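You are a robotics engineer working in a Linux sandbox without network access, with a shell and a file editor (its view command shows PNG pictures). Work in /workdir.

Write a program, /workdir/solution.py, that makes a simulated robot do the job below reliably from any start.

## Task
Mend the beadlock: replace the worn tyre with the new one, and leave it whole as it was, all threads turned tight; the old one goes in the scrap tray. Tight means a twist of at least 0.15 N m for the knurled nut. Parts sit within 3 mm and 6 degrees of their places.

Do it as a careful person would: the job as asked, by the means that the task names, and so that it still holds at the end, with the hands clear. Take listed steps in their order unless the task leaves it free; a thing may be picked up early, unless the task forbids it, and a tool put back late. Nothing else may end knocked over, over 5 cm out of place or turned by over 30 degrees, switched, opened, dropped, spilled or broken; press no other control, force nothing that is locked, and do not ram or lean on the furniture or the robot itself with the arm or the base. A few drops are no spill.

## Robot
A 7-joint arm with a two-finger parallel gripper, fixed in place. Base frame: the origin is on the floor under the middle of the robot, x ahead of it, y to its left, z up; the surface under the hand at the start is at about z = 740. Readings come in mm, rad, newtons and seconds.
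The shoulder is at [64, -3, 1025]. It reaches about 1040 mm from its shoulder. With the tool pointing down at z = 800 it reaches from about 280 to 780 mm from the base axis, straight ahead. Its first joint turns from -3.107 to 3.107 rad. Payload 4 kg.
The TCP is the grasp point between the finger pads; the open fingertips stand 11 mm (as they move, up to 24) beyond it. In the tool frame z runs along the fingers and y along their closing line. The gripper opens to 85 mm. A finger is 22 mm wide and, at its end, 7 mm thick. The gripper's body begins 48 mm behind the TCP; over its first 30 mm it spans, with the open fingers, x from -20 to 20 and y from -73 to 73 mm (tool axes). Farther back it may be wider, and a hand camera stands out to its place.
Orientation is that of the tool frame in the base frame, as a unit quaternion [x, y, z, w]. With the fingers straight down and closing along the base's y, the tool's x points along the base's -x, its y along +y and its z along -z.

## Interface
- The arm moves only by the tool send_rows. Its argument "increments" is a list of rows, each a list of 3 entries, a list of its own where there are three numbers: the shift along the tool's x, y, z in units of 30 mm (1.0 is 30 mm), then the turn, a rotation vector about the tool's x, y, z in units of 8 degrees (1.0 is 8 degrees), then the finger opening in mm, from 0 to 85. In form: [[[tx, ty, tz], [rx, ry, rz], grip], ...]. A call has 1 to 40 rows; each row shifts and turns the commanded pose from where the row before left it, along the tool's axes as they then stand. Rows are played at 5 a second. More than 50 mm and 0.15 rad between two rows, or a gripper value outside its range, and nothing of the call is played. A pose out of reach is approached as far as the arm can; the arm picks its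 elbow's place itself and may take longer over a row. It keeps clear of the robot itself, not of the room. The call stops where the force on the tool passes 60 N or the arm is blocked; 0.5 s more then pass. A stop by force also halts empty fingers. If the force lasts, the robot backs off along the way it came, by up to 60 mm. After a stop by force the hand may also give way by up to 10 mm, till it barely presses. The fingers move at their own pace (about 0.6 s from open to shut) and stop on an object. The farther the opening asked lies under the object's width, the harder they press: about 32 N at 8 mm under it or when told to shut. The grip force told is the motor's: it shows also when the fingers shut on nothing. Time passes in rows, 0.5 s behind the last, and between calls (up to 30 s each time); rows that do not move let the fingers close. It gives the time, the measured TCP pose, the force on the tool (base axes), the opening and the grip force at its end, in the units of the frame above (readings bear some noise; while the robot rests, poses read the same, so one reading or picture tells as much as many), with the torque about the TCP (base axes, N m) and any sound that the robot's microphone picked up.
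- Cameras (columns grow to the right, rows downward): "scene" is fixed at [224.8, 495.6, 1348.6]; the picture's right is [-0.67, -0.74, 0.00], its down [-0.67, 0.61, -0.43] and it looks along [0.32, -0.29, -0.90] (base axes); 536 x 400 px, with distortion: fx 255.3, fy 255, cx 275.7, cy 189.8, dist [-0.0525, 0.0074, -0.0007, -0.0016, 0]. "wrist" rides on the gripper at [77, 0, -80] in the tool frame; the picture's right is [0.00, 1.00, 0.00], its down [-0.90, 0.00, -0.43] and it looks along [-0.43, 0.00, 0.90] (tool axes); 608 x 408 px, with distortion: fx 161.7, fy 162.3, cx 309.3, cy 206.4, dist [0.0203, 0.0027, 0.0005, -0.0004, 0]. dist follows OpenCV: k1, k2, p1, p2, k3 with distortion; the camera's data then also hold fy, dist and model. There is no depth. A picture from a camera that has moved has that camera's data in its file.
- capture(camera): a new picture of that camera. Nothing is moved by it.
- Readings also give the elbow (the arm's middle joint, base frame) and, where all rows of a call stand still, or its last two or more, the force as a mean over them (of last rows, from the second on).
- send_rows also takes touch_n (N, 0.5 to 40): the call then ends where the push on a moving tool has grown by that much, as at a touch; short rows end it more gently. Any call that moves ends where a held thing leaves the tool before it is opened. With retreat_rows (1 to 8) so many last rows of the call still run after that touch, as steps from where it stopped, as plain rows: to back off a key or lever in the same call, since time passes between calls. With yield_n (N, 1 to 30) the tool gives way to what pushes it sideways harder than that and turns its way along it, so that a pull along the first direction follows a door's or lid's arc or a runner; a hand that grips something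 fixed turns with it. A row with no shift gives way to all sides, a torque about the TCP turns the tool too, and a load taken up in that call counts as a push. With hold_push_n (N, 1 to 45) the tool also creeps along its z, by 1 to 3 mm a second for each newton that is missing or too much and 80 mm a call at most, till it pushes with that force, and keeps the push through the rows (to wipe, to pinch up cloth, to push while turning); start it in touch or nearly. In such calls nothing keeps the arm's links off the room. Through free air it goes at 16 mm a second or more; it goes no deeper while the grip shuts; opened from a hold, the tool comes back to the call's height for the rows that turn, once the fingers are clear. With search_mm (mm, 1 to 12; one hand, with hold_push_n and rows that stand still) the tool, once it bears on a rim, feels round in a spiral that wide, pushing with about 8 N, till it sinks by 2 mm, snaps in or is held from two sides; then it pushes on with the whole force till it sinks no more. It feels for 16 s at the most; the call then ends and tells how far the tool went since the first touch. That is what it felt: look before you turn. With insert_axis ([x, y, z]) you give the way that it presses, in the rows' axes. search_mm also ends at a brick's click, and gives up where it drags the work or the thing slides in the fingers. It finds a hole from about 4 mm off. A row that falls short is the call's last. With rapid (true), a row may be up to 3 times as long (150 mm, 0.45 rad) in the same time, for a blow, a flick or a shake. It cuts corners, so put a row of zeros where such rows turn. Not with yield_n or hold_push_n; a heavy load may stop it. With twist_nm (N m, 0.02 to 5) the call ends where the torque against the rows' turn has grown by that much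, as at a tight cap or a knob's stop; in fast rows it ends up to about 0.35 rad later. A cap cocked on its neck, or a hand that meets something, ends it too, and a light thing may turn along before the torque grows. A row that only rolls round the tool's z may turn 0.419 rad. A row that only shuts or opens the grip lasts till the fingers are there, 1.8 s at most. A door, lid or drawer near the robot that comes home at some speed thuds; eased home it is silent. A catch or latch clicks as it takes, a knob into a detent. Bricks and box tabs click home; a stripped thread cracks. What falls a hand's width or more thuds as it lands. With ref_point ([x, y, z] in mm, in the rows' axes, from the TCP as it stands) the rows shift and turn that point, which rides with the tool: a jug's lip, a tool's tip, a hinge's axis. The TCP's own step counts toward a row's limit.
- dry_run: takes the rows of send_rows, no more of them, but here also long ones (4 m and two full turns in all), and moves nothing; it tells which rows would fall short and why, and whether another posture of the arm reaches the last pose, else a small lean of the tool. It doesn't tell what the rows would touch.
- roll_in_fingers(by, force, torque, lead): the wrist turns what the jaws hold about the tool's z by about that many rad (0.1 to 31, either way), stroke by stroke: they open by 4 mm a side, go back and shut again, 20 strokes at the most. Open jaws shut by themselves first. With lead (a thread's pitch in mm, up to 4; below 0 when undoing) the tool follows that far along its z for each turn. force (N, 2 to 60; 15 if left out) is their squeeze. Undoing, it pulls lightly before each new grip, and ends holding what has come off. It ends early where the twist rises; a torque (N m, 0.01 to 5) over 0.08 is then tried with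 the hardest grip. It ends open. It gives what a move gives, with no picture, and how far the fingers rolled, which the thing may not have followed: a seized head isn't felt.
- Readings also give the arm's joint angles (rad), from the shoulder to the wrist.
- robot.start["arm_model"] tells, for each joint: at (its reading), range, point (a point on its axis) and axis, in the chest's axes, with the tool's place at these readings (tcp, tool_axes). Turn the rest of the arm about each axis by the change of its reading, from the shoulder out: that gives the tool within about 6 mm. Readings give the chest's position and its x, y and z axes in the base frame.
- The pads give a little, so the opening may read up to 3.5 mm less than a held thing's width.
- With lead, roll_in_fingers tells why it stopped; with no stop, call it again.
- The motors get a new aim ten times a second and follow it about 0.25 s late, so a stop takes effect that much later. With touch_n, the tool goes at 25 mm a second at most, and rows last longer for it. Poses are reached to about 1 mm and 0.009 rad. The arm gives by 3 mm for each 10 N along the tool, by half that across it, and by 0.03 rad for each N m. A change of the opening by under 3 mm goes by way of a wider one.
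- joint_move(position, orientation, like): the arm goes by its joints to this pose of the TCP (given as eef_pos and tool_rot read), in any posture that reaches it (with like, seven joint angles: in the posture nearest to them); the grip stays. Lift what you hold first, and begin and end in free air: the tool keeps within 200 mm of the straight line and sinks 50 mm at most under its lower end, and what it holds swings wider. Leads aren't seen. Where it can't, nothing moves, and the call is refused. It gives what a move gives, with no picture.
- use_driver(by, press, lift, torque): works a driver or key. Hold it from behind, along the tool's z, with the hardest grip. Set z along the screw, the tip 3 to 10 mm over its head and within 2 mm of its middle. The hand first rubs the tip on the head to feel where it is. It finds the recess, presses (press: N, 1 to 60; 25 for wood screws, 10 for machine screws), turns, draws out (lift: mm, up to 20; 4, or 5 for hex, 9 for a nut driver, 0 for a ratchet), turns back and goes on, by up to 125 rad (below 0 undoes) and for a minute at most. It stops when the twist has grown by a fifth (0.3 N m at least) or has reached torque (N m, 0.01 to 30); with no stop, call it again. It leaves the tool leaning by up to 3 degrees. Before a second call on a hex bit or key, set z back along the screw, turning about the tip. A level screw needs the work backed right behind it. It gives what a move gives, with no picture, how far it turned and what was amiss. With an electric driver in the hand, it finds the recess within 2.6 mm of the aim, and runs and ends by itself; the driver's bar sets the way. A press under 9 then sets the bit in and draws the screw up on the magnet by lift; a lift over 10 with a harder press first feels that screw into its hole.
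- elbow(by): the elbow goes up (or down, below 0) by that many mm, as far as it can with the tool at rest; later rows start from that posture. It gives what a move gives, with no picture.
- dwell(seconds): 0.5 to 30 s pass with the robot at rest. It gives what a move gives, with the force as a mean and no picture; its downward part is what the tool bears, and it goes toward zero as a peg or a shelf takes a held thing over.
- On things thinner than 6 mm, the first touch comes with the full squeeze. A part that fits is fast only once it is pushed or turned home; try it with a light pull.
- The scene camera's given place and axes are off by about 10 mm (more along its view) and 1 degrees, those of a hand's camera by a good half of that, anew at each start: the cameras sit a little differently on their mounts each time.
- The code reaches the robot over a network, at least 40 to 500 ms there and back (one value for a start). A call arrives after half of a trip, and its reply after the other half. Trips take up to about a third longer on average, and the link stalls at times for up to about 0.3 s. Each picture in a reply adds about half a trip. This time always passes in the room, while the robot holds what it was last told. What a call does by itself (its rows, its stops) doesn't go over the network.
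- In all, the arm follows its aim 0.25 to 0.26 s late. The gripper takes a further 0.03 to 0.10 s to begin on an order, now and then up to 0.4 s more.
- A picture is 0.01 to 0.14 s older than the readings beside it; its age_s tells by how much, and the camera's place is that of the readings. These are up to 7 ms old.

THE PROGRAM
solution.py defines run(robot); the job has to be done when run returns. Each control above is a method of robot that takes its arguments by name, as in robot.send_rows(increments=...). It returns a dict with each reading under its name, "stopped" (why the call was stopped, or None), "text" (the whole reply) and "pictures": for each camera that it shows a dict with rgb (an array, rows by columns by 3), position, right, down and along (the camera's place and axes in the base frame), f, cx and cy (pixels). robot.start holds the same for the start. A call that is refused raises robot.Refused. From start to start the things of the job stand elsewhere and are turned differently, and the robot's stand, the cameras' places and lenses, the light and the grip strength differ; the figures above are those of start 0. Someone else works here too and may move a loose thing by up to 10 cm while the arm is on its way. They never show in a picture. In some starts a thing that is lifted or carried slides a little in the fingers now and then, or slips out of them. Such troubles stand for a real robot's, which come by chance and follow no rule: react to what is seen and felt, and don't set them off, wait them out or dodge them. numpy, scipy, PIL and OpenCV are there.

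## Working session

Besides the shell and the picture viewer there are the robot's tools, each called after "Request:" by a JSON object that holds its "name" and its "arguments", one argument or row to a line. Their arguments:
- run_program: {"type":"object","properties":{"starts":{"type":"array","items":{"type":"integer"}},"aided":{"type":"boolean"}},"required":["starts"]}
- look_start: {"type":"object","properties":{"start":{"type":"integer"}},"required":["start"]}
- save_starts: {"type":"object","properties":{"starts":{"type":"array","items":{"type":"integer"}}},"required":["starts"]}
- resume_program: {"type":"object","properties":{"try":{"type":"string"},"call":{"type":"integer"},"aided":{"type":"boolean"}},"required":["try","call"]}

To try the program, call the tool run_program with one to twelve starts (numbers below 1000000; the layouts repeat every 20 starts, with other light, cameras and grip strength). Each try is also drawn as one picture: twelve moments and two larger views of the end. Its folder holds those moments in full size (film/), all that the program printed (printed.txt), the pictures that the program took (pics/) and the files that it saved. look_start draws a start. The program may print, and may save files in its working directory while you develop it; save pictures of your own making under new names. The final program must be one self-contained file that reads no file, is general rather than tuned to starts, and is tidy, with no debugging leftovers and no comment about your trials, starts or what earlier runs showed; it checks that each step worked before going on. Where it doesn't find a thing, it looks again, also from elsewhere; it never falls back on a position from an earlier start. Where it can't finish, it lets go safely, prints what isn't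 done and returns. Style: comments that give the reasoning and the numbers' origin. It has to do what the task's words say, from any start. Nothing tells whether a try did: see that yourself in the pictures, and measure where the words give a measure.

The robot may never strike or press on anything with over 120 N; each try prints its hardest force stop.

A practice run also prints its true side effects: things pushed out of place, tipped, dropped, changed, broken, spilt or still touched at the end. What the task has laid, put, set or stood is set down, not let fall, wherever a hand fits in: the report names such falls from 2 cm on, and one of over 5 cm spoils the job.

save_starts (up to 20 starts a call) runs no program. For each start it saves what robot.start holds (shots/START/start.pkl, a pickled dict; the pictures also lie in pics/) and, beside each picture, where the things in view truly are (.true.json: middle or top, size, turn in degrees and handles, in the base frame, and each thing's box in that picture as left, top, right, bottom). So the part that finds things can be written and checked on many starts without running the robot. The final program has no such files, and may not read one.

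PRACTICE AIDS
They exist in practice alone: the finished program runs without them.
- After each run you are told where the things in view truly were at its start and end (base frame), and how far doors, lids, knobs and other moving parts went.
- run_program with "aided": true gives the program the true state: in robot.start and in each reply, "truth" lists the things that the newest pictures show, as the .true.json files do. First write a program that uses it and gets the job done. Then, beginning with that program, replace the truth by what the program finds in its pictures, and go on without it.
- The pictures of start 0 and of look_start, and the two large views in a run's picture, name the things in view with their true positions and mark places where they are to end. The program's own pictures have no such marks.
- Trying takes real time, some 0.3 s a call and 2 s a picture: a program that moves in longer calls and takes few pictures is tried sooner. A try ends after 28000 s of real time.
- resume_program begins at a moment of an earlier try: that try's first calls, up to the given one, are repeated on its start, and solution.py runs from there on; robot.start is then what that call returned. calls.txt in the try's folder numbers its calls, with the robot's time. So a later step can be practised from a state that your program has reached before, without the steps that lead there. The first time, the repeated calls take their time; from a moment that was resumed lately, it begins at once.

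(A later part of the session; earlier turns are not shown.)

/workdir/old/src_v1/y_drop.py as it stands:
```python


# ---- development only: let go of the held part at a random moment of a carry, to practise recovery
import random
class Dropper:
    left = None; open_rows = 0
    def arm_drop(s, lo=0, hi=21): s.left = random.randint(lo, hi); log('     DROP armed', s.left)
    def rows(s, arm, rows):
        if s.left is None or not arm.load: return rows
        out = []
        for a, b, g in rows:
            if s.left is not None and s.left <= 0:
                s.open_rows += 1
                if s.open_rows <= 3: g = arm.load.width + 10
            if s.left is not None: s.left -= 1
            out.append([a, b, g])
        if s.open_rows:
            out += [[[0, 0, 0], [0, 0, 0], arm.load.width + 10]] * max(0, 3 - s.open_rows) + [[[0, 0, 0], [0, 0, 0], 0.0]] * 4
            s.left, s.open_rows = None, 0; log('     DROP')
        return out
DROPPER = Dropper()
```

```bash
cd /workdir; cat src/c_arm.py
```

```text
# -------------------------------------------------------------------- moving
class Unfinished(Exception):
    """A step has failed, and there is nothing left to try."""


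class Retry(Unfinished):
    """A step went amiss, but it can be begun anew."""


class Slipped(Retry):
    """The held part has fallen out of the fingers."""


class Arm:
    """Rows count from the commanded pose, so this keeps track of it."""

    def __init__(self, robot):
        self.robot = robot
        self.load, self.load_width = None, 0.0      # the Part between the fingers
        self.opening, self.tilt, self.heard = 85.0, UPRIGHT, ''
        self.read(robot.start)
        self.adopt()

    def read(self, reply):
        self.position = np.array(reply['eef_pos'], float)
        self.axes = Rotation.from_quat(reply['tool_rot']).as_matrix()
        self.joints, self.width = reply['joint angles'], reply['grip_width']
        self.force = np.array(reply.get('mean force', reply['wrist_force']), float)
        self.heard += reply['text'].partition('heard:')[2].split('\n')[0]
        return reply.get('stopped') or ('out of reach' if 'out of reach' in reply['text'] else None)

    def adopt(self):
        """After a stop the commanded pose is the measured one, to within a mm or so."""
        rough = bearing(self.position) + self.joints[6]     # tells which full turn it is
        (xx, xy), (yx, yy) = self.axes[:2, :2]
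        self.yaw = rough + wrap(np.arctan2(yx + xy, xx - yy) - rough)       # whatever the tilt
        tilt = Rotation.from_matrix(tool_axes(self.yaw).T @ self.axes).as_rotvec()[:2]
        if gap(tilt, self.tilt) > 0.05:                     # stopped on the way to a new tilt
            self.tilt = tilt
        self.aim, self.exact = self.position.copy(), False

    def jump(self, target, yaw, tilt=UPRIGHT, like=None):
        """Go by the joints.  This sets the commanded pose anew, so errors don't add up."""
        turn = Rotation.from_matrix(tool_axes(yaw, tilt)).as_quat()
        stopped = self.read(self.robot.joint_move(
            position=[float(x) for x in target], orientation=turn.tolist(),
            like=[float(q) for q in like or self.joints]))
        self.aim, self.yaw, self.tilt, self.exact = np.array(target, float), yaw, tilt, True
        if stopped:
            self.adopt()

    def move(self, target=None, yaw=None, tilt=None, opening=None, step=30.0, rest=0, **guard):
        """Go straight, `step` mm a row, then stand for `rest` rows.  Returns why it stopped."""
        target = self.aim if target is None else np.array(target, float)
        yaw = self.yaw if yaw is None else yaw
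        tilt = self.tilt if tilt is None else tilt
        self.opening = self.opening if opening is None else float(opening)
        shift, first, last = target - self.aim, np.r_[self.yaw, self.tilt], np.r_[yaw, tilt]
        count = int(np.ceil(max(np.linalg.norm(shift) / step,
                                np.linalg.norm(last - first) / 0.14)))
        poses = [tool_axes(turn[0], turn[1:]) for turn in np.linspace(first, last, count + 1)]
        rows = [[(a.T @ shift / count / 30).tolist(),
                 (Rotation.from_matrix(a.T @ b).as_rotvec() / np.radians(8)).tolist(),
                 self.opening] for a, b in zip(poses, poses[1:])]
        rows += [[[0, 0, 0], [0, 0, 0], self.opening]] * rest
        stopped = None
        while rows and not stopped:
            stopped = self.read(self.robot.send_rows(increments=rows[:40], **guard))
            rows = rows[40:]
        self.aim, self.yaw, self.tilt = target, yaw, tilt
        if stopped:
            self.adopt()
        if self.load and self.width < self.load_width / 2:
            self.load = None
            raise Slipped('it slipped out of the fingers')
        if stopped and 'left the tool' in stopped and not self.load:
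            return self.move(target, yaw, tilt, None, step, rest, **guard)   # word of an old slip
        return stopped

    def go(self, *pose, **how):
        """A move through free air, which nothing should stop."""
        stopped = self.move(*pose, **how)
        if stopped:
            raise (Retry if stopped == 'out of reach' else Unfinished)('the arm was ' + stopped)

    def feel(self, target, step=2.0, force=5.0):
        """Go slowly until a touch.

        A stop takes 0.25 s, which at 2 mm a row adds 8 N at most.  Under 5 N the
        noise of the reading would set it off.
        """
        self.move(target, step=step, touch_n=force)

    def rise(self, z=CARRY):
        if self.aim[2] < z - 1:
            self.go(at(self.aim, z))
        if not self.exact:
            self.jump(self.aim, self.yaw, self.tilt)

    def level(self, lean=0.0):
        """Tipping the hand far swings the elbow aside, which uses up the last joint's range."""
        far = np.hypot(*self.tilt) > 0.4
        self.go(tilt=(lean, 0))
        if far:
            self.read(self.robot.elbow(by=300))

    def travel(self, xy, yaw, tilt=UPRIGHT, opening=None, z=CARRY):
        """Up first, then across; it ends at rest, as a picture needs."""
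        self.rise(z)
        if np.hypot(*self.tilt) > 0.4:
            self.level()
        self.go(at(xy, z), yaw, tilt, opening, rest=2)

    def roll(self, by, **how):
        """Turn the nut stroke by stroke along its thread, whose pitch is 1 mm."""
        stopped = self.read(self.robot.roll_in_fingers(by=by, force=30, lead=np.sign(by), **how))
        self.adopt()
        self.opening = 0.0 if self.width < NUT.width + 3 else NUT.opening
        return stopped or ''


class Eye:
    """The hand camera, with what has been learnt of its mount and of the light."""

    def __init__(self, arm):
        self.arm = arm
        self.error, self.offset, self.wood = np.zeros(6), np.zeros(3), None

    def look(self):
        arm = self.arm
        picture = arm.robot.capture(camera='wrist')['pictures']['wrist']
        position, axes = stated_pose(picture)
        view = View(picture, position - self.offset, axes)
        view.correct(self.error)
        view.tool = arm.position, arm.axes
        view.hide_hand(arm.position, arm.axes, arm.width)
        if self.wood is not None:
            view.shade = shades(view.rgb, self.wood)
        return view

    def learn(self, views, wheel):
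        """Calibrate on views of the wheel; returns its axis, or None if they disagree.

        The camera's stated place is off against the tool's readings by a constant
        shift in the base frame too.  That is what does not turn with the hand.
        """
        turning = np.vstack([np.c_[view.tool[1][:2, :2], np.eye(2)] for view in views])
        apart = np.concatenate([(view.nominal[0] - view.tool[0])[:2] for view in views])
        shift = np.r_[np.linalg.lstsq(turning, apart, rcond=None)[0][2:], 0]
        self.offset = self.offset + shift
        for view in views:
            view.nominal = view.nominal[0] - shift, view.nominal[1]
            view.correct(np.zeros(6))
        above = [view for view in views if gap(view.position, wheel) < 40]
        guesses = [wheel_candidates(view, wheel, 40)[0][1] for view in above]
        error, axis, _ = calibrate(above, guesses, np.zeros(6))
        for view in views:
            view.correct(error)
        error, axis, misfit = calibrate(views, [axis] * len(views), error)
        if misfit > 0.4:               # edges are traced to 0.1 or 0.2 mm
            return None
        self.error = error
        # Most of what lies 80 to 150 mm from the wheel is bare table.
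        ring = axis + np.arange(80, 150, 3.0)[:, None, None] * heading(np.arange(126) / 20)
        self.wood = np.median(np.vstack([
            view.sample(view.rgb, ring, TABLE)[view.sample(view.clear, ring, TABLE) > 0.99]
            for view in views]), 0)
        for view in views:
            view.shade = shades(view.rgb, self.wood)
        return axis
```

```bash
cd /workdir; cat src/d_job.py
```

```text
# ------------------------------------------------------------------ the table
def hand_points(opening):
    """Points on the hand in tool axes: fingers, knuckles, body, camera and wrist."""
    half, tip = opening / 2, fingertip(opening)
    section = [(half + 8, tip), (half + 12, tip - 20), (half + 24, tip - 40), (75, -48), (40, -48)]
    points = [(x, side * y, z) for y, z in section for side in (-1, 1) for x in (-14, 0, 14)]
    points += [(x, y, -58) for x in (50, 80, 108) for y in (-30, 0, 30)]
    points += [(*(53 * heading(k * np.pi / 3)), z) for k in range(6) for z in (-83, -160, -230)]
    return np.array(points)


class Bench:
    """A map of the table round the wheel, and where the loose things were last seen."""
    STEP = 4.0

    def __init__(self, views, axis):
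        self.axis, self.tray = axis, None
        self.where = {part: Place(axis, part.seat) for part in (CAP, NUT, WEIGHT, RIM, WORN)}
        self.cells = grid(axis, 340, self.STEP)
        seen = np.array([self.shows(view, view.clear) for view in views])
        # A cell is bare if any view shows wood there.  The leaflet is the hull of a
        # large white patch, which takes in its prints.
        self.bare = np.any(seen & [self.shows(view, view.shade['wood']) for view in views], 0)
        white = np.sum(seen & [self.shows(view, view.shade['white']) for view in views], 0)
        white = (white > 0.4 * seen.sum(0)) & ~self.bare
        patches, count = ndimage.label(ndimage.binary_dilation(white, iterations=3))
        leaflet = np.zeros(white.shape, np.uint8)
        for k in range(1, count + 1):
            points = np.argwhere(white & (patches == k))[:, ::-1]
            if len(points) * self.STEP ** 2 > 60 ** 2:
                cv2.fillConvexPoly(leaflet, cv2.convexHull(points.astype(np.int32)), 1)
        self.leaflet = (leaflet > 0) & ~self.bare

    def shows(self, view, image):
        return smooth(view.sample(image, self.cells, TABLE), band(0, 6, self.STEP)) > 0.6

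    def distance(self, xy):
        return np.linalg.norm(self.cells - xy, axis=2)

    def distance_from(self, region):
        return ndimage.distance_transform_edt(~region) * self.STEP

    def beyond_tray(self, xy):
        sides = heading(self.tray.angle + np.array([0, np.pi / 2]))
        return (np.abs((xy - self.tray.xy) @ sides.T) - TRAY_SIZE / 2).max(-1)

    def on_wheel(self, place):
        return gap(place.xy, self.axis) < 5 and place.axis[2] == 1

    def in_the_open(self, place):
        """Flat on the table, and far enough from the tyre for the fingers."""
        return place.base == TABLE and place.axis[2] == 1 and gap(place.xy, self.axis) > 80

    def settle(self, part, place):
        """Round a fallen part's pose off to what it rests on.

        Its height is measured to 3 mm, and its tilt to 8 degrees.  The jaws take a
        small part from above at up to 40 degrees, and on its seat it can't be tilted.
        """
        floor = TRAY_FLOOR if self.beyond_tray(place.xy) < 0 else TABLE
        level = place.axis[2] > np.cos(np.radians(40 if part in SMALL else 8))
        if gap(place.xy, self.axis) < 5 and (level or part in SMALL and place.base < part.seat + 4):
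            return Place(self.axis, place.base)
        if level:
            return Place(place.xy, floor if place.base < floor + 5 else place.base)
        return place

    def heights(self, but):
        """The top of what stands on each cell, leaving out one part."""
        top = np.where(self.leaflet, 2000.0, TABLE)
        discs = [(self.axis, 60, TABLE + 6), (self.axis, 30, TABLE + 41),   # plate, inner rim
                 (self.axis, 3, SPINDLE_TOP)]
        discs += [(place.xy, radius(part), place.base + height(part))
                  for part, place in self.where.items() if part != but]
        for xy, r, z in discs:
            top = np.where(self.distance(xy) <= r, np.maximum(top, z), top)
        if self.tray:
            beyond = self.beyond_tray(self.cells)
            top = np.maximum(top, np.select([beyond > 0, beyond > -6], [0, TRAY_LIP], TABLE + 1))
        return top

    def ground(self, part, near, within):
        """What a part that fell near this place could rest on; 0 where it cannot be."""
        top = ndimage.maximum_filter(self.heights(part), 3)
        top[(self.distance(near) > within) | (top > CARRY)] = 0
        top[(self.distance_from(self.bare) > 40) & (self.distance(self.axis) > 80)
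            & (self.beyond_tray(self.cells) > 0)] = 0                       # off the table
        if part.lean:                  # look-alikes: the other tyre, the tray's yellow walls
            top[self.distance(self.where[NEW if part == WORN else WORN].xy) < 50] = 0
        if part == WEIGHT:
            top[np.abs(self.beyond_tray(self.cells) + 5) < 15] = 0
        return top

    def room(self, top, tcp, axes, opening):
        """How near the hand comes to anything on the table, or to the end of the arm's reach.

        By the arm's model the wrist lies 310 mm behind the TCP, at the end of links
        of 421 and 314 mm.  It keeps 245 mm from the shoulder, and bends by 2.04 at
        most; there 0.01 counts as a mm.
        """
        hand = tcp + hand_points(opening) @ axes.T
        near = (top > TABLE + 5) & (self.distance(tcp[:2]) < 160 + 100 * np.hypot(*axes[:2, 2]))
        beside = np.linalg.norm(hand[:, None, :2] - self.cells[near], axis=2)
        free = np.maximum(beside, hand[:, None, 2] - top[near]).min(initial=50)
        wrist = tcp - 310 * axes[:, 2] - at(SHOULDER, SHOULDER_Z)
        reach = np.linalg.norm(wrist)
        dip = np.arccos(np.clip((reach ** 2 + 314 ** 2 - 421 ** 2) / (2 * 314 * reach), -1, 1))
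        forearm = Rotation.from_rotvec(dip * unit(np.cross(UP, wrist))).apply(wrist / reach)
        bend = np.arccos(forearm @ axes[:, 2])
        return float(min(free, reach - 250, 730 - reach, 100 * (2.04 - bend)))

    def best_yaw(self, part, place, wishes, pitch=0.0, enough=25):
        """The hand's turn for this part and place: with enough room, and near a wish.

        The last joint turns 3.05 either way of the bearing.
        """
        top, middle, wishes = self.heights(part), bearing(place.xy), np.array(wishes)
        if pitch:                      # the hand lies low, so things unknown count too
            top = np.maximum(top, np.where(self.bare, TABLE, TABLE + 30))
        top[top < place.base + 4] = TABLE              # what it lies on isn't in the way

        def merit(yaw):
            tcp, tilt = grip_pose(part, place, yaw, pitch)
            axes = tool_axes(yaw, tilt)
            room = min(self.room(top, point, axes, part.opening + 4)
                       for point in (tcp, hover_point(tcp, axes)))
            return min(room, enough) - 20 * (room < 3) - 5 * np.abs(wrap(yaw - wishes)).min()

        turns = np.r_[np.clip(wrap(wishes - middle), -2.85, 2.85), np.linspace(-2.85, 2.85, 39)]
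        return float(max(middle + turns, key=merit))

    def free_spot(self, part):
        """Bare wood near the wheel, with 45 mm for the fingers all round if it can be had.

        The hand and its camera stand out 110 mm, which sets the distance from the
        spindle and from the leaflet.
        """
        margin = self.distance_from(~self.bare | (self.heights(part) > TABLE)) - radius(part)
        from_wheel, reach = self.distance(self.axis), self.distance(SHOULDER)
        score = (np.minimum(margin, 45) - 0.2 * from_wheel
                 + 0.5 * np.minimum(self.distance_from(self.leaflet), 130))
        score[(margin < 15) | (from_wheel < 120) | (reach < 280) | (reach > 680)] = -np.inf
        k = np.unravel_index(score.argmax(), score.shape)
        if np.isinf(score[k]):
            raise Unfinished('there is no free place for the ' + part.name)
        return Place(self.cells[k], TABLE)

    def still_free(self, view, part, place):
        """Strike off the map what has come to lie near this place since the survey."""
        near = self.distance(place.xy) < radius(part) + (10 if part.lean else 25)
        taken = near & self.shows(view, view.clear) & self.shows(view, sum(
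            view.shade[colour] for colour in ('dark', 'yellow', 'red')))
        taken &= self.heights(part) == TABLE
        self.bare &= ~taken
        return taken.sum() < 4

    def standpoint(self, xy):
        """The nearest place over which the hand can turn right round."""
        reach = self.distance(SHOULDER)
        free = (self.distance_from(self.leaflet) > 145) & (reach > 290) & (reach < 660)
        distance = np.where(free, self.distance(xy), np.inf)
        return self.cells[np.unravel_index(distance.argmin(), distance.shape)]


# -------------------------------------------------------------------- the job
class Job:
    def __init__(self, robot):
        self.arm = Arm(robot)
        self.eye = Eye(self.arm)
        self.bench = None
        self.turned = defaultdict(float)               # by part, since the start
        self.grip_yaw, self.grip_shift = 0.0, np.zeros(3)
        self.setbacks = 0              # in the present step
        self.astray = False            # the part in question may lie anyhow

    # ---- finding things
    def survey(self):
        """Find the wheel, calibrate the hand camera on it, and map the table."""
        arm, eye = self.arm, self.eye
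        for wheel in self.wheel_guesses():
            middle = bearing(wheel)
            yaw = middle + 1.5
            arm.jump(at(wheel - CAMERA_OUT * heading(yaw), TABLE + 220), yaw,
                     like=[middle, 0.6, 0, 1.3, 0, 1.2, 1.5])       # elbow up, over the table
            arm.go(rest=1)
            score, wheel = wheel_candidates(eye.look(), wheel, 200)[0]
            if score < 0.3:            # seen from above, the wheel scores 0.55 or more
                continue
            views = []
            for turn, back, z in ((1.5, 1, 220), (1.5, 0, 150), (0, 1, 150),
                                  (-1.5, 1, 220), (-1.5, 0, 150)):
                yaw = bearing(wheel) + turn
                arm.go(at(wheel - back * CAMERA_OUT * heading(yaw), TABLE + z), yaw, rest=2)
                views.append(eye.look())
            axis = eye.learn(views, wheel)
            if axis is not None:
                break
        else:
            raise Unfinished('the wheel was not found')
        bench = self.bench = Bench(views, axis)
        bench.tray = self.seek('scrap tray', axis, lambda view: find_tray(view, axis, 320), views)
        bench.where[NEW] = self.seek(NEW.name, axis,
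                                     lambda view: self.spot(view, NEW, axis, 320), views)
        bench.bare |= bench.distance(bench.where[NEW].xy) < radius(NEW) + 8

    def wheel_guesses(self):
        """What the fixed camera shows, twice over, and then places all round in reach."""
        for _ in range(2):
            picture = self.arm.robot.capture(camera='scene')['pictures']['scene']
            view = View(picture, *stated_pose(picture))
            for score, xy in wheel_candidates(view, SHOULDER, 800):
                if score > 0.15 and 300 < gap(xy, SHOULDER) < 720:
                    yield xy
        ahead = bearing(self.arm.position)
        for turn in (0, 0.5, -0.5):
            yield SHOULDER + 480 * heading(ahead + turn)

    def seek(self, name, near, find, views):
        """Try `find` on these views, then on new ones from above and around a place."""
        for view in views:
            found = find(view)
            if found:
                return found
        top, middle = self.bench.heights(None), bearing(near)
        for out, way in ((0, 0), (110, np.pi), (130, -1.6), (130, 1.6), (110, 0)):
            over = near + out * heading(middle + way)
            for yaw in (bearing(over) - 1.5, bearing(over) + 1.5):
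                tcp = at(over - CAMERA_OUT * heading(yaw), CARRY)
                if self.bench.room(top, tcp, tool_axes(yaw), 85) > 10:
                    load = self.arm.load
                    self.arm.travel(tcp, yaw, (load.lean, 0) if load else UPRIGHT,
                                    None if load else 85)
                    found = find(self.look())
                    if found:
                        return found
        raise Unfinished('the %s was not found' % name)

    def look(self, margin=2):
        view, arm = self.eye.look(), self.arm
        if arm.load:
            view.hide_part(arm.load, self.held_place(), margin)
        return view

    def spot(self, view, part, near, within=160):
        """Where this view shows the part: on the spindle or lying flat near a place."""
        bench = self.bench
        if gap(near, bench.axis) < 100 and 40 < gap(view.position, bench.axis) < 140 \
                and part in bench.where:
            base = level_on_spindle(view, part, bench.axis)
            if base is not None:
                return Place(bench.axis, base)
        shun = [(bench.axis, 40 + radius(part))]
        shun += [(place.xy, radius(other)) for other, place in bench.where.items()
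                 if other != part and other.colour == part.colour]
        place = find_part(view, part, near, within, shun)
        return None if place and part == NEW and place.base == TRAY_FLOOR else place

    def hover(self, part, place, yaw, pitch=0.0):
        """Go to where the fingers point at the part."""
        target, tilt = grip_pose(part, place, yaw, pitch)
        point = hover_point(target, tool_axes(yaw, tilt))
        self.arm.travel(point, yaw, tilt, part.opening if part.lean else 60, point[2])

    def usual_yaw(self, part, place, pitch=0.0):
        """Mid-range of the arm, or a little off it so as not to repeat a failure.

        That pinches a tyre on the robot's side, where the hand's lean adds reach.
        One that hangs on the spindle is pinched where its hole leaves most room.
        """
        wish = bearing(place.xy) - np.pi / 2
        mouth = place.xy + height(part) / 2 * place.axis[:2] - self.bench.axis
        if part.lean and 0 < np.linalg.norm(mouth) < radius(part):
            wish = np.arctan2(mouth[1], mouth[0]) + np.pi / 2
        off = 0.5 * ((self.setbacks + 1) % 3 - 1) if self.setbacks > 1 else 0
        return self.bench.best_yaw(part, place, wish + off + np.pi * np.arange(1 + bool(pitch)), pitch)

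    def locate(self, part):
        """Measure the part from above it, following it if someone has moved it."""
        where = self.bench.where
        for _ in range(0 if self.astray else 3):
            last = where[part]
            self.hover(part, last, self.usual_yaw(part, last))
            place = self.spot(self.look(), part, last.xy)
            if place is None:
                break
            where[part] = place
            if gap(place.xy, last.xy) < 8:
                return place
        where[part], self.astray = self.examine(part), False
        return where[part]

    def examine(self, part):
        """Find a part however it lies: from high up, and then from close by."""
< truncated lines 294-384 >
... the shut fingers, away from the wheel at first."""
        arm, way = self.arm, unit(place.axis[:2])
        if (way @ (place.xy - self.bench.axis) < 0) == (self.setbacks < 4):
            way = -way
        z = centre_of(part, place)[2] + half_height(part, place.axis) + 6      # the tips 18 lower
        arm.travel(place.xy - 65 * way, bearing(place.xy) - np.pi / 2, opening=0, z=CARRY + 30)
        arm.feel(at(arm.aim, z), step=5)
        arm.feel(at(place.xy + 30 * way, arm.aim[2]), step=3, force=10)
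        arm.rise(CARRY + 30)

    def lift(self):
        """Slowly until the part is clear of the spindle or its neighbours; then level it."""
        arm, part = self.arm, self.arm.load
        place = self.bench.where[part]
        start = grip_pose(part, place, self.grip_yaw)[0][2]
        underside = centre_of(part, place)[2] - half_height(part, place.axis)
        on_spindle = gap(place.xy, self.bench.axis) < radius(part) + 5
        clear = SPINDLE_TOP + 3 if on_spindle else underside + 26
        if arm.move(at(arm.aim, start + clear - underside), step=5, touch_n=15):
            arm.feel(at(arm.aim, start - 3))
            self.let_go(part)
            raise Retry('it stuck on the way up')
        arm.rise(max(CARRY, start + SPINDLE_TOP + 14 - underside))
        arm.level(part.lean)

    def let_go(self, part):
        """Open no more than needed, and draw the fingers out along their length."""
        arm = self.arm
        if arm.load:
            self.turned[part] += arm.yaw - self.grip_yaw
        arm.load = None
        if part.lean:
            arm.go(opening=part.width + 8.5, rest=2)
            arm.go(arm.aim + 3 * arm.axes[:, 1], opening=part.opening)
        else:
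            arm.go(opening=part.opening, rest=3)
        arm.go(arm.aim - 45 * arm.axes[:, 2], step=15)
        arm.rise()

    def set_down(self, place, yaw, over):
        """Lower the held part by touch from `over`; returns how high above its place it rests."""
        arm = self.arm
        target = self.held_point(place, yaw)
        arm.go(at(target, target[2] + over - place.base), yaw, step=20, rest=1)
        if target[2] + 20 < arm.aim[2] and place.base < TRAY_LIP:
            if arm.move(target + 12 * UP, step=5, touch_n=5):
                return arm.position[2] - target[2]
        arm.feel(target - 8 * UP)
        return arm.position[2] - target[2]

    def park(self, pitch=0.0):
        """Set the held part down on free table; `pitch` tips the hand over first."""
        arm, bench, part = self.arm, self.bench, self.arm.load
        for _ in range(6):
            place = bench.free_spot(part)
            yaw = self.usual_yaw(part, place, pitch)
            arm.travel(self.held_point(place, yaw), yaw, (part.lean, 0))
            if not bench.still_free(self.look(margin=12), part, place):    # it may have slid
                continue
            arm.go(tilt=(part.lean, pitch))
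            if self.set_down(place, yaw, TABLE + height(NEW) + 8) < 10:
                bench.where[part] = place
                return self.let_go(part)
            bench.bare &= bench.distance(place.xy) > radius(part) + 15
        raise Unfinished('the %s could not be set down' % part.name)

    def find_flat(self, part):
        """Locate a part.  If it lies askew or on top of things, lay it on the table first."""
        for _ in range(10):
            place = self.locate(part)
            if self.bench.on_wheel(place) or self.bench.in_the_open(place):
                return place
            print('%s: it lies badly; laying it flat' % part.name)
            self.lay_flat(part, place)
            self.astray = True
        raise Unfinished('the %s would not lie flat' % part.name)

    def lay_flat(self, part, place):
        """A tyre or the rim is gripped as ever, with the hand tilted as it is.

        A small part is gripped from above.  If it lies on its side, that is across
        its diameter and with its top towards the camera; with the hand tipped by
        70 degrees it then drops the last 20 onto its base.  The same move tips an
        upturned cap onto its side.
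        """
        bench, pitch = self.bench, 0.0
        if part in SMALL:
            top_way = np.arctan2(place.axis[1], place.axis[0])
            ways = np.array([top_way] if part == CAP else [top_way, top_way + np.pi])
            underside = centre_of(part, place)[2] - half_height(part, place.axis)
            # Close under the tyre, it is taken with the edge of the pads.
            out = place.xy - bench.axis
            beside = underside < NEW.seat and np.linalg.norm(out) < 70
            spot = Place(place.xy + 7 * beside * unit(out),
                         TABLE if underside < TABLE + 4 else underside)
            on_side = abs(place.axis[2]) < 0.75
            yaw = (bench.best_yaw(part, spot, ways, enough=10) if on_side
                   else self.usual_yaw(part, spot))
            if place.axis[2] < -0.75 or (on_side and np.abs(wrap(yaw - ways)).min() < 0.5):
                pitch = TIP_OVER
            self.grasp(part, spot, yaw, widths=(height(part), np.hypot(part.width, height(part))))
        elif place.axis[2] < 0:
            return self.right_the_rim(place)
        else:
            self.grasp(part, place)
        self.lift()
        self.park(pitch)

    def right_the_rim(self, place):
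        where = self.bench.where
        where[UPTURNED_RIM] = where.pop(RIM)
        try:
            self.grasp(UPTURNED_RIM, place._replace(axis=-place.axis), widths=(51, 58))
            self.turn_over()
        finally:
            where[RIM] = where.pop(UPTURNED_RIM)

    def turn_over(self):
        """Set the held part down in the open, and take it anew with the hand tipped back.

        Tipped over the other way, it has turned by 120 degrees.  From 110 on, the
        nut and the rim fall onto their other face.
        """
        part, width = self.arm.load, self.arm.load_width
        self.lift()
        self.park()
        self.grasp(part, self.bench.where[part], pitch=TIP_BACK, widths=(width - 7, width + 7))
        self.lift()
        self.park(TIP_OVER)

    # ---- the steps
    def attempt(self, step, part):
        """Run a step; after a slip or a miss, look for the part and begin it anew."""
        arm = self.arm
        for self.setbacks in range(8):
            try:
                if arm.load:
                    self.park()
                return step(part)
            except Retry as trouble:
                print('%s: %s; trying again' % (part.name, trouble))
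                self.astray = True
                if isinstance(trouble, Slipped):
                    below = arm.position[:2] - part.aside * heading(arm.yaw - np.pi / 2)
                    self.bench.where[part] = Place(below, TABLE)
                    arm.go(opening=part.opening, rest=3)
        raise Unfinished('the %s failed time and again' % part.name)

    def take_off(self, part):
        place = self.find_flat(part)
        if gap(place.xy, self.bench.axis) > 100:       # it lies well clear already
            return
        self.grasp(part, place)
        if part == NUT and self.bench.on_wheel(place):
            self.unscrew()
        self.lift()
        self.park()

    def comes_loose(self):
        """A light pull tells whether the held nut is on its thread."""
        arm, start = self.arm, self.arm.aim.copy()
        if arm.move(start + 8 * UP, step=1, touch_n=6):
            arm.go(start)
            return False
        return True

    def unscrew(self):
        """The thread is six turns long; a call turns it by about two."""
        arm = self.arm
        if self.setbacks and self.comes_loose():       # it has fallen back onto the thread
            return
        arm.load = None                # the fingers open between the strokes
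        for _ in range(6):
            stopped = arm.roll(-31)
            if 'come off' in stopped:
                arm.load, self.grip_shift = NUT, np.zeros(3)
                return
            if stopped:
                break
        self.let_go(NUT)
        raise Retry('it did not come off its thread')

    def scrap(self, part):
        arm, bench = self.arm, self.bench
        place = self.locate(part)
        if place.base != TRAY_FLOOR or place.axis[2] < 1:
            self.grasp(part, place)
            if bench.on_wheel(place):
                self.shake_off_inner_rim()
            self.lift()
            self.put_in_tray(part)
            place = self.locate(part)
        if place.base != TRAY_FLOOR or place.axis[2] < 1:
            raise Retry('it does not lie in the tray')
        # Where the inner rim is missing, the stand's blue plate shows in its place.
        yaw = bearing(bench.axis) - np.pi / 2
        arm.travel(bench.axis - 50 * heading(yaw), yaw, opening=60)
        if self.look().share('blue', bench.axis, TABLE + 35, 12, 22) > 0.6:
            raise Unfinished('the inner rim is no longer on the spindle')

    def shake_off_inner_rim(self):
        """The loose inner rim may come up in the tyre; the spindle can work it out.

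        Once the tyre is 20 mm up, it meets no force from the side unless the rim
        is still in it.
        """
        arm = self.arm
        seated, across = arm.aim.copy(), arm.axes[:, 0]
        for size in (3.5, 4.5, 5.5, 5.5):
            for k in range(1, 7):
                arm.go(seated + 2.5 * k * UP + across * size * (-1) ** k, step=4, rest=1)
            pushes = []
            for side in (-1, 1):
                arm.go(seated + 22 * UP + across * 5 * side, step=4, rest=4)
                pushes.append(arm.force @ across)
            arm.go(seated + 22 * UP, step=4)
            if pushes[0] - pushes[1] < 1.5:
                return
            arm.feel(seated)
        self.let_go(WORN)
        raise Retry('the inner rim is stuck in it')

    def put_in_tray(self, part):
        arm, bench = self.arm, self.bench
        for _ in range(5):
            last = Place(bench.tray.xy, TRAY_FLOOR)
            yaw = self.usual_yaw(part, last)
            # Held back by 45 mm, the tyre doesn't hide the tray.
            arm.travel(self.held_point(last, yaw)[:2] - 45 * heading(yaw), yaw, (part.lean, 0))
            bench.tray = self.seek('scrap tray', last.xy,
                                   lambda view: find_tray(view, last.xy, 140), [self.look()])
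            if gap(bench.tray.xy, last.xy) > 25:
                continue
            place = Place(bench.tray.xy, TRAY_FLOOR)
            yaw = bench.best_yaw(part, place, [yaw])
            arm.travel(self.held_point(place, yaw), yaw, (part.lean, 0))
            if self.set_down(place, yaw, TRAY_LIP + 15) < 10:     # on the lip it would be 22
                bench.where[part] = place
                return self.let_go(part)
        raise Retry('it did not go into the tray')

    def put_on(self, part):
        bench = self.bench
        place = self.find_flat(part)
        self.grasp(part, place)
        # One that fell onto its seat can stay; but only a fresh snap shows that the cap holds.
        if part == CAP or not bench.on_wheel(place) or place.base > part.seat + (
                10 if part == NUT else 5):
            self.lift()
            self.thread_on(part)
        bench.where[part] = Place(bench.axis, part.seat)
        if part == NUT:
            self.tighten()
        if part == CAP:
            self.snap_on()
        self.let_go(part)
        if part == CAP and 'snap' not in self.arm.heard:
            raise Retry('it did not snap on')
        place = self.locate(part)
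        if not bench.on_wheel(place) or abs(place.base - part.seat) > 5:
            raise Retry('it is not on its seat')

    def thread_on(self, part):
        """Over the spindle and down, turned as it was at first."""
        arm, bench = self.arm, self.bench
        middle = bearing(bench.axis)
        yaw = middle - np.pi / 2
        if part in (CAP, WEIGHT, RIM):
            yaw = middle + np.clip(wrap(self.grip_yaw - self.turned[part] - middle), -2.7, 2.7)
        place = Place(bench.axis, THREAD_START if part == NUT else part.seat)
        arm.travel(self.held_point(place, yaw), yaw, (part.lean, 0))
        arm.heard = ''
        high = self.set_down(place, yaw, SPINDLE_TOP + 6)
        if high > 4:                   # it stands on the spindle's tip or on a rim's edge
            seated = arm.position[2] - high
            arm.move(rest=3, hold_push_n=6, search_mm=7 if part.lean else 5)
            arm.adopt()
            high = arm.position[2] - seated
        if high > 6:
            arm.move(at(arm.aim, CARRY), step=5, touch_n=15)
            raise Retry('it did not go on')

    def tighten(self):
        """To twice the 0.15 N m asked for, as the reading chatters by up to 0.1.

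        The nut's faces look alike, but the wrong way up it slides past the thread.
        """
        if self.held_place().base < NUT.seat + 3 and self.comes_loose():
            self.turn_over()
            raise Retry('it was upside down')
        self.arm.load = None           # the fingers open between the strokes
        for _ in range(7):
            stopped = self.arm.roll(31, torque=0.33)
            if 'torque asked' in stopped:
                return
            if 'nothing' in stopped:
                break
        self.let_go(NUT)
        raise Retry('it did not turn tight')

    def snap_on(self):
        """The cap snaps home at about 10 N, or as the fingers free it after that."""
        arm = self.arm
        for force in (14, 20):
            if 'snap' not in arm.heard:
                arm.feel(arm.aim - 16 * UP, force=force)
                arm.go(rest=1)

    def give_up(self):
        """Set down what is held, and take the hand away."""
        arm = self.arm
        for _ in range(2):
            try:
                if arm.load:
                    self.park()
                arm.go(opening=min(max(arm.width + 14, arm.opening), 85), rest=3)
                return arm.rise(CARRY + 30)
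            except (Unfinished, arm.robot.Refused):
                if arm.load:
                    arm.load = None
                    arm.feel(at(arm.aim, TABLE + 20), step=5)


def run(robot):
    job = Job(robot)
    steps = [('take off the ' + part.name, job.take_off, part) for part in (CAP, NUT, WEIGHT, RIM)]
    steps += [('put the worn tyre in the scrap tray', job.scrap, WORN)]
    steps += [('put on the ' + part.name, job.put_on, part)
              for part in (NEW, RIM, WEIGHT, NUT, CAP)]
    try:
        job.survey()
        while steps:
            job.attempt(*steps[0][1:])
            del steps[0]
        job.arm.go(at(job.arm.aim, TABLE + 220), opening=85)
        print('The new tyre is on, the wheel is whole and tight, the worn tyre is in the tray.')
    except (Unfinished, robot.Refused) as trouble:
        print('Stopped: %s.  Not done: %s.' % (trouble, ', '.join(step[0] for step in steps)))
        job.give_up()
```

```bash
cd /workdir; sed -n 290,390p src/d_job.py; cat src/z_dev.py src/y_flip.py src/y_drop.py
```

```text
        return where[part]

    def examine(self, part):
        """Find a part however it lies: from high up, and then from close by."""
        bench = self.bench
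        shapes = (RIM, UPTURNED_RIM) if part == RIM else (part,)
        around = bench.axis + 180 * heading(bearing(bench.axis) + np.array([np.pi, 1.6, -1.6]))
        mistaken = []
        for near in [bench.where[part].xy, bench.axis, *around]:
            views = self.views_round(part, near, CARRY + 20, bearing(near) + np.pi / 4)
            for sought in (shapes[0], shapes[-1]):
                ground = bench.ground(part, near, 260)
                for xy in mistaken:
                    ground[bench.distance(xy) < radius(part)] = 0
                rough, score = find_fallen(views, sought, bench.cells, ground)
                if score < 0.3:
                    continue
                top = centre_of(sought, rough)[2] + half_height(sought, rough.axis)
                close = self.views_round(part, rough.xy, top + 20 + radius(part),
                                         np.arctan2(rough.axis[1], rough.axis[0]))
                ground = bench.ground(part, rough.xy, 10 + radius(part) / 2)
                for shape in shapes:
                    place, score = find_fallen(close, shape, bench.cells, ground)
                    if score > 0.4:    # a part scores 0.45 to 0.8, other things' edges about 0.3
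                        place = bench.settle(part, place)
                        return place if shape == part else place._replace(axis=-place.axis)
                mistaken.append(rough.xy)
        raise Unfinished('the %s was not found' % part.name)

    def views_round(self, part, xy, lowest, first):
        """Four views a quarter turn apart, as low over a place as the hand has room to turn."""
        arm, bench = self.arm, self.bench
        over, top = bench.standpoint(xy), bench.heights(part)
        middle = bearing(over)
        yaws = middle + np.sort(wrap(first + np.arange(4) * np.pi / 2 - middle).clip(-2.85, 2.85))
        z = lowest
        while z < CARRY and min(bench.room(top, at(over + 15 * heading(yaw), z), tool_axes(yaw), 85)
                                for yaw in np.arange(0, 2 * np.pi, 0.4)) < 12:
            z += 15
        views = []
        for yaw in yaws if arm.yaw < bearing(arm.position) else yaws[::-1]:
            if not views:
                arm.travel(over + 15 * heading(yaw), yaw, opening=85, z=max(z, CARRY + 20))
            arm.go(at(over + 15 * heading(yaw), z), yaw, rest=2)
            views.append(self.look())
            views[-1].hide([at(bench.axis, part.seat + height(part) + 3),
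                            at(bench.axis, SPINDLE_TOP)])
        return views

    # ---- taking and setting down
    def held_place(self):
        arm = self.arm
        middle = self.held_point(Place(np.zeros(2), 0.0), arm.yaw)
        return Place((arm.position - middle)[:2], arm.position[2] - middle[2])

    def held_point(self, place, yaw):
        """Where the TCP has to stand for the held part to be at this place."""
        tcp, tilt = grip_pose(self.arm.load, place, yaw)
        return tcp + tool_axes(yaw, tilt) @ self.grip_shift

    def grasp(self, part, place, yaw=None, pitch=0.0, widths=None):
        arm, bench = self.arm, self.bench
        if bench.on_wheel(place) and abs(place.base - part.seat) < 5:
            place = place._replace(base=part.seat)
        bench.where[part] = place
        yaw = self.usual_yaw(part, place, pitch) if yaw is None else yaw
        target, tilt = grip_pose(part, place, yaw, pitch)
        axes = tool_axes(yaw, tilt)
        in_reach = bench.room(bench.heights(part), hover_point(target, axes), axes, 85) >= 0
        if part.lean and place.axis[2] < (0.35 if in_reach else 1):        # 0.35 is 70 degrees
            self.push_over(part, place)
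            raise Retry('it stood too steeply for a grip')
        self.hover(part, place, yaw, pitch)
        # On a tyre the inner finger has less play than the outer one.
        entry = target + axes[:, 1] * (2.5 if part.lean else 0)
        # 45 mm back, the fingertips clear whatever may have been pushed under them.
        arm.go(entry - 45 * axes[:, 2], opening=part.opening, step=20)
        arm.feel(entry, step=5, force=7)
        if (entry - arm.position) @ axes[:, 2] > 2.5:
            arm.go(arm.aim - 45 * axes[:, 2], step=15)
            raise Retry('a finger met something')
        if part.lean:
            arm.go(target, opening=part.width + 6.5, rest=1)
        arm.go(opening=0, rest=4)
        # A tyre that can give way turns square to the jaws, and reads 5 mm less.
        width, (least, most) = arm.width, widths or (part.width - 5 * bool(part.lean), part.width)
        if not least - 3 < width < most + 3:
            self.let_go(part)
            raise Retry('the jaws closed to %.0f mm' % width)
        # The jaws centre the part along their line; along x it stays where it was seen.
        arm.load, arm.load_width, self.grip_yaw = part, width, yaw
        self.grip_shift = (arm.position - target) @ axes * [1, 0, 1]

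    def push_over(self, part, place):
        """Ease a tyre over by its top with the shut fingers, away from the wheel at first."""
        arm, way = self.arm, unit(place.axis[:2])
        if (way @ (place.xy - self.bench.axis) < 0) == (self.setbacks < 4):
            way = -way
        z = centre_of(part, place)[2] + half_height(part, place.axis) + 6      # the tips 18 lower
        arm.travel(place.xy - 65 * way, bearing(place.xy) - np.pi / 2, opening=0, z=CARRY + 30)
        arm.feel(at(arm.aim, z), step=5)


# ======================= development wrapper (never in the final file) =======================
import pickle, time, traceback
np.set_printoptions(precision=1, suppress=True, linewidth=200)
LOG = open('log.txt', 'w')
def log(*a): print(*a, file=LOG, flush=True)
SKIP = ('t:','eef_pos','tool_rot','wrist_force','torque','grip_width','grasp_force','joint angles','elbow','chest','joints allow','mean force')
SHORT = {'hub cap':'cap','knurled nut':'nut','brass hub weight':'wgt','outer rim':'rim','inner rim':'inn','new tyre':'new','worn tyre':'worn','scrap tray':'tray'}
ALIAS = {'brass weight':'brass hub weight'}
class Spy:
    def __init__(s, robot):
        s.r = robot; s.start = robot.start; s.Refused = robot.Refused; s.n = 0; s.job = None; s.truth = {}
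    def __getattr__(s, name):
        def call(**kw):
            rows = name == 'send_rows' and 'DROPPER' in globals() and DROPPER.mode and s.job.arm.load and DROPPER.rows(s.job, kw['increments'])
            if rows: kw = dict(increments=rows)
            o = getattr(s.r, name)(**kw); s.n += 1
            if rows: o['stopped'] = 'dropped on purpose'
            if name == 'capture':
                cam = kw['camera']; pic = dict(o['pictures'][cam]); a = s.job.arm; tr = o.get('truth') or []
                pic.update(p=a.position.copy(), R=a.axes.copy(), w=a.width, truth=tr, load=a.load and a.load.name, offset=s.job.eye.offset, error=s.job.eye.error, wood=s.job.eye.wood)
                pickle.dump(pic, open('p%03d.pkl' % s.n, 'wb'))
                s.truth = {t['name']: t for t in tr if 'centre' in t}
                log(s.n, 'PIC', ' '.join('%s%s y%s t%s' % (SHORT[k], str([int(x) for x in t['centre']]).replace(' ',''), int(t['yaw']), t.get('tilt')) for k, t in s.truth.items() if k in SHORT))
            elif 'eef_pos' in o:
                arg = {k: v for k, v in kw.items() if k not in ('increments','like','orientation','position')}
                if 'increments' in kw: arg = '%dr g%.0f %s' % (len(kw['increments']), kw['increments'][-1][2], ' '.join('%s=%s' % x for x in arg.items()))
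                R = Rotation.from_quat(o['tool_rot']).as_matrix()
                ex = ' / '.join(l for l in o['text'].split('\n') if not l.startswith(SKIP))
                ex = ex.split('; the commanded pose')[0].replace('the force on the tool changed by as much as was asked', 'TOUCH')
                log(s.n, 't%.0f' % o['t'], name[:4], arg or '', '->', '%.1f %.1f %.1f' % tuple(o['eef_pos']), 'y%.2f' % np.arctan2(R[1,0], R[0,0]), 'F %.1f %.1f %.1f' % tuple(o.get('mean force', o['wrist_force'])), 'w%.1f' % o['grip_width'], 'j3 %.1f j7 %.1f' % (o['joint angles'][2], o['joint angles'][6]) if abs(o['joint angles'][2]) > 0.15 or name == 'elbow' else '', ex)
            return o
        return call
def brief(x):
    if isinstance(x, Part): return x.name
    if isinstance(x, View): return 'view'
    if isinstance(x, (float, np.floating)): return '%.2f' % x
    if isinstance(x, Place) and x.axis[2] < 1: return '(%.1f,%.1f;%.1f tilt %.0f az %.0f)' % (x[0][0], x[0][1], x[1], np.degrees(np.arccos(x.axis[2])), np.degrees(np.arctan2(x.axis[1], x.axis[0])))
    if type(x) is tuple: return ' '.join(map(brief, x))
    if isinstance(x, (Place, Tray)): return '(%.1f,%.1f;%.1f)' % (x[0][0], x[0][1], x[1])
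    if isinstance(x, np.ndarray) and x.size < 7: return str(x)
    if x is None or isinstance(x, (bool, int, str, np.bool_)): return str(x)
    return '.'
def traced(f, name, before=False):
    def g(*a, **k):
        if before: log('>>', name, *[brief(x) for x in a[1:]])
        t = time.process_time(); r = f(*a, **k); t = time.process_time() - t
        if not before: log('    ', name, *[b for b in map(brief, a) if b not in ('.', 'view')], '=', brief(r), '(%.1fs)' % t if t > 1 else '')
        return r
    return g
for _n in ('find_part', 'level_on_spindle', 'find_tray', 'find_fallen', 'hollow'): globals()[_n] = traced(globals()[_n], _n)
for _c, _n in ((Bench,'best_yaw'),(Bench,'free_spot'),(Bench,'still_free'),(Job,'set_down'),(Job,'examine'),(Job,'push_over'),(Eye,'learn')): setattr(_c, _n, traced(getattr(_c, _n), _n))
for _n in ('take_off','scrap','put_on','turn_over'): setattr(Job, _n, traced(getattr(Job, _n), _n, True))
_share = View.share
def _share2(s, colour, *a):
    r = _share(s, colour, *a)
    if colour == 'blue': log('     blue share %.2f' % r)
    return r
View.share = _share2
_print = print
def print(*a, **k):
    if 'file' in k or 'DROPPER' not in globals() or 'again' not in a[0] or 'Stop' in a[0]: _print(*a, **k)
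    if 'file' not in k: log('!!', *a)
_init = Job.__init__
def _job_init(s, robot): robot.job = s; _init(s, robot)
Job.__init__ = _job_init
_survey = Job.survey
def _survey2(s):
    _survey(s); b = s.bench
    pickle.dump(dict(bare=b.bare, leaflet=b.leaflet, axis=b.axis, top=b.heights(None)), open('bench.pk', 'wb'))
Job.survey = _survey2
_set_down = Job.set_down; HELD = False
def _set_down2(s, place, yaw, over):
    a = s.arm
    if 'truth' in a.robot.start and HELD:
        v = s.eye.look(); h = s.held_place(); t = a.robot.truth.get(ALIAS.get(a.load.name, a.load.name))
        f = fit_outline(v, a.load, h.xy, h.base); T = tool_axes(a.yaw)[:2, :2]
        if t: log('     HELD', a.load.name, 'true', (np.array(t['centre'][:2]) - h.xy) @ T, 'dz %.1f' % (t['centre'][2] - h.base - (11 if a.load == RIM else height(a.load) / 2)), 'tilt', t.get('tilt'), 'seen', (f.xy - h.xy) @ T, '%.2f %.2f' % f[1:])
    return _set_down(s, place, yaw, over)
Job.set_down = _set_down2
_run = run
def run(robot):
    try: _run(Spy(robot))
    except Exception: print(traceback.format_exc()[-600:])

# ---- development only: park the nut and the rim upside down, to practise turning them over
_take_off0, _put_on0 = Job.take_off, Job.put_on
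def _take_off1(s, part):
    if part not in (NUT, RIM) or s.setbacks: return _take_off0(s, part)
    s.grasp(part, s.find_flat(part))
    if part == NUT: s.unscrew()
    s.turn_over(); s.look()
def _put_on1(s, part):
    s.astray = s.astray or part == RIM
    return _put_on0(s, part)
Job.take_off, Job.put_on = _take_off1, _put_on1


# ---- development only: let go of the held part at a random moment of a carry, to practise recovery
import random
DROP_P = 0.6
class Dropper:
    mode = None; done = set()
    def rows(s, job, rows):
        arm = job.arm; moving = [i for i, r in enumerate(rows) if np.linalg.norm(r[0]) > 0.01]
        if not moving: return None
        d = arm.axes @ np.array(rows[0][0]); flat = abs(d[2]) < 0.5 * np.linalg.norm(d)
        if s.mode == 'lift':
            s.left -= len(moving)
            if s.left >= 0 and not flat: return None
            k = max(0, min(len(moving) - 1, s.left + len(moving))) if not flat else 0
        else:
            if not flat: return None
            f = random.random() ** 1.5
            k = int(len(moving) * (f if gap(arm.position, job.bench.axis) < 60 else 0.999 - f))
        g = arm.load_width + 10; still = [[0, 0, 0], [0, 0, 0]]
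        out = rows[:k + 3][-34:] if k < 31 else rows[:34]; k = min(k, len(out) - 1)
        out = [[a, b, g if i >= k else h] for i, (a, b, h) in enumerate(out)] + [still + [g]] * 2 + [still + [0.0]] * 4
        log('     DROP', s.mode, k); s.mode = None
        return out
DROPPER = Dropper()
_attempt0, _lift0 = Job.attempt, Job.lift
def _attempt1(s, step, part):
    if s.bench and not DROPPER.done: random.seed(int(s.bench.axis[0] * 1e6)); DROPPER.done.add(0)
    DROPPER.want = random.random() < DROP_P; DROPPER.mode = None
    return _attempt0(s, step, part)
def _lift1(s):
    if DROPPER.want:
        DROPPER.want = False; DROPPER.mode = 'lift' if random.random() < 0.25 else 'travel'; DROPPER.left = random.randint(1, 11)
    return _lift0(s)
Job.attempt, Job.lift = _attempt1, _lift1
```

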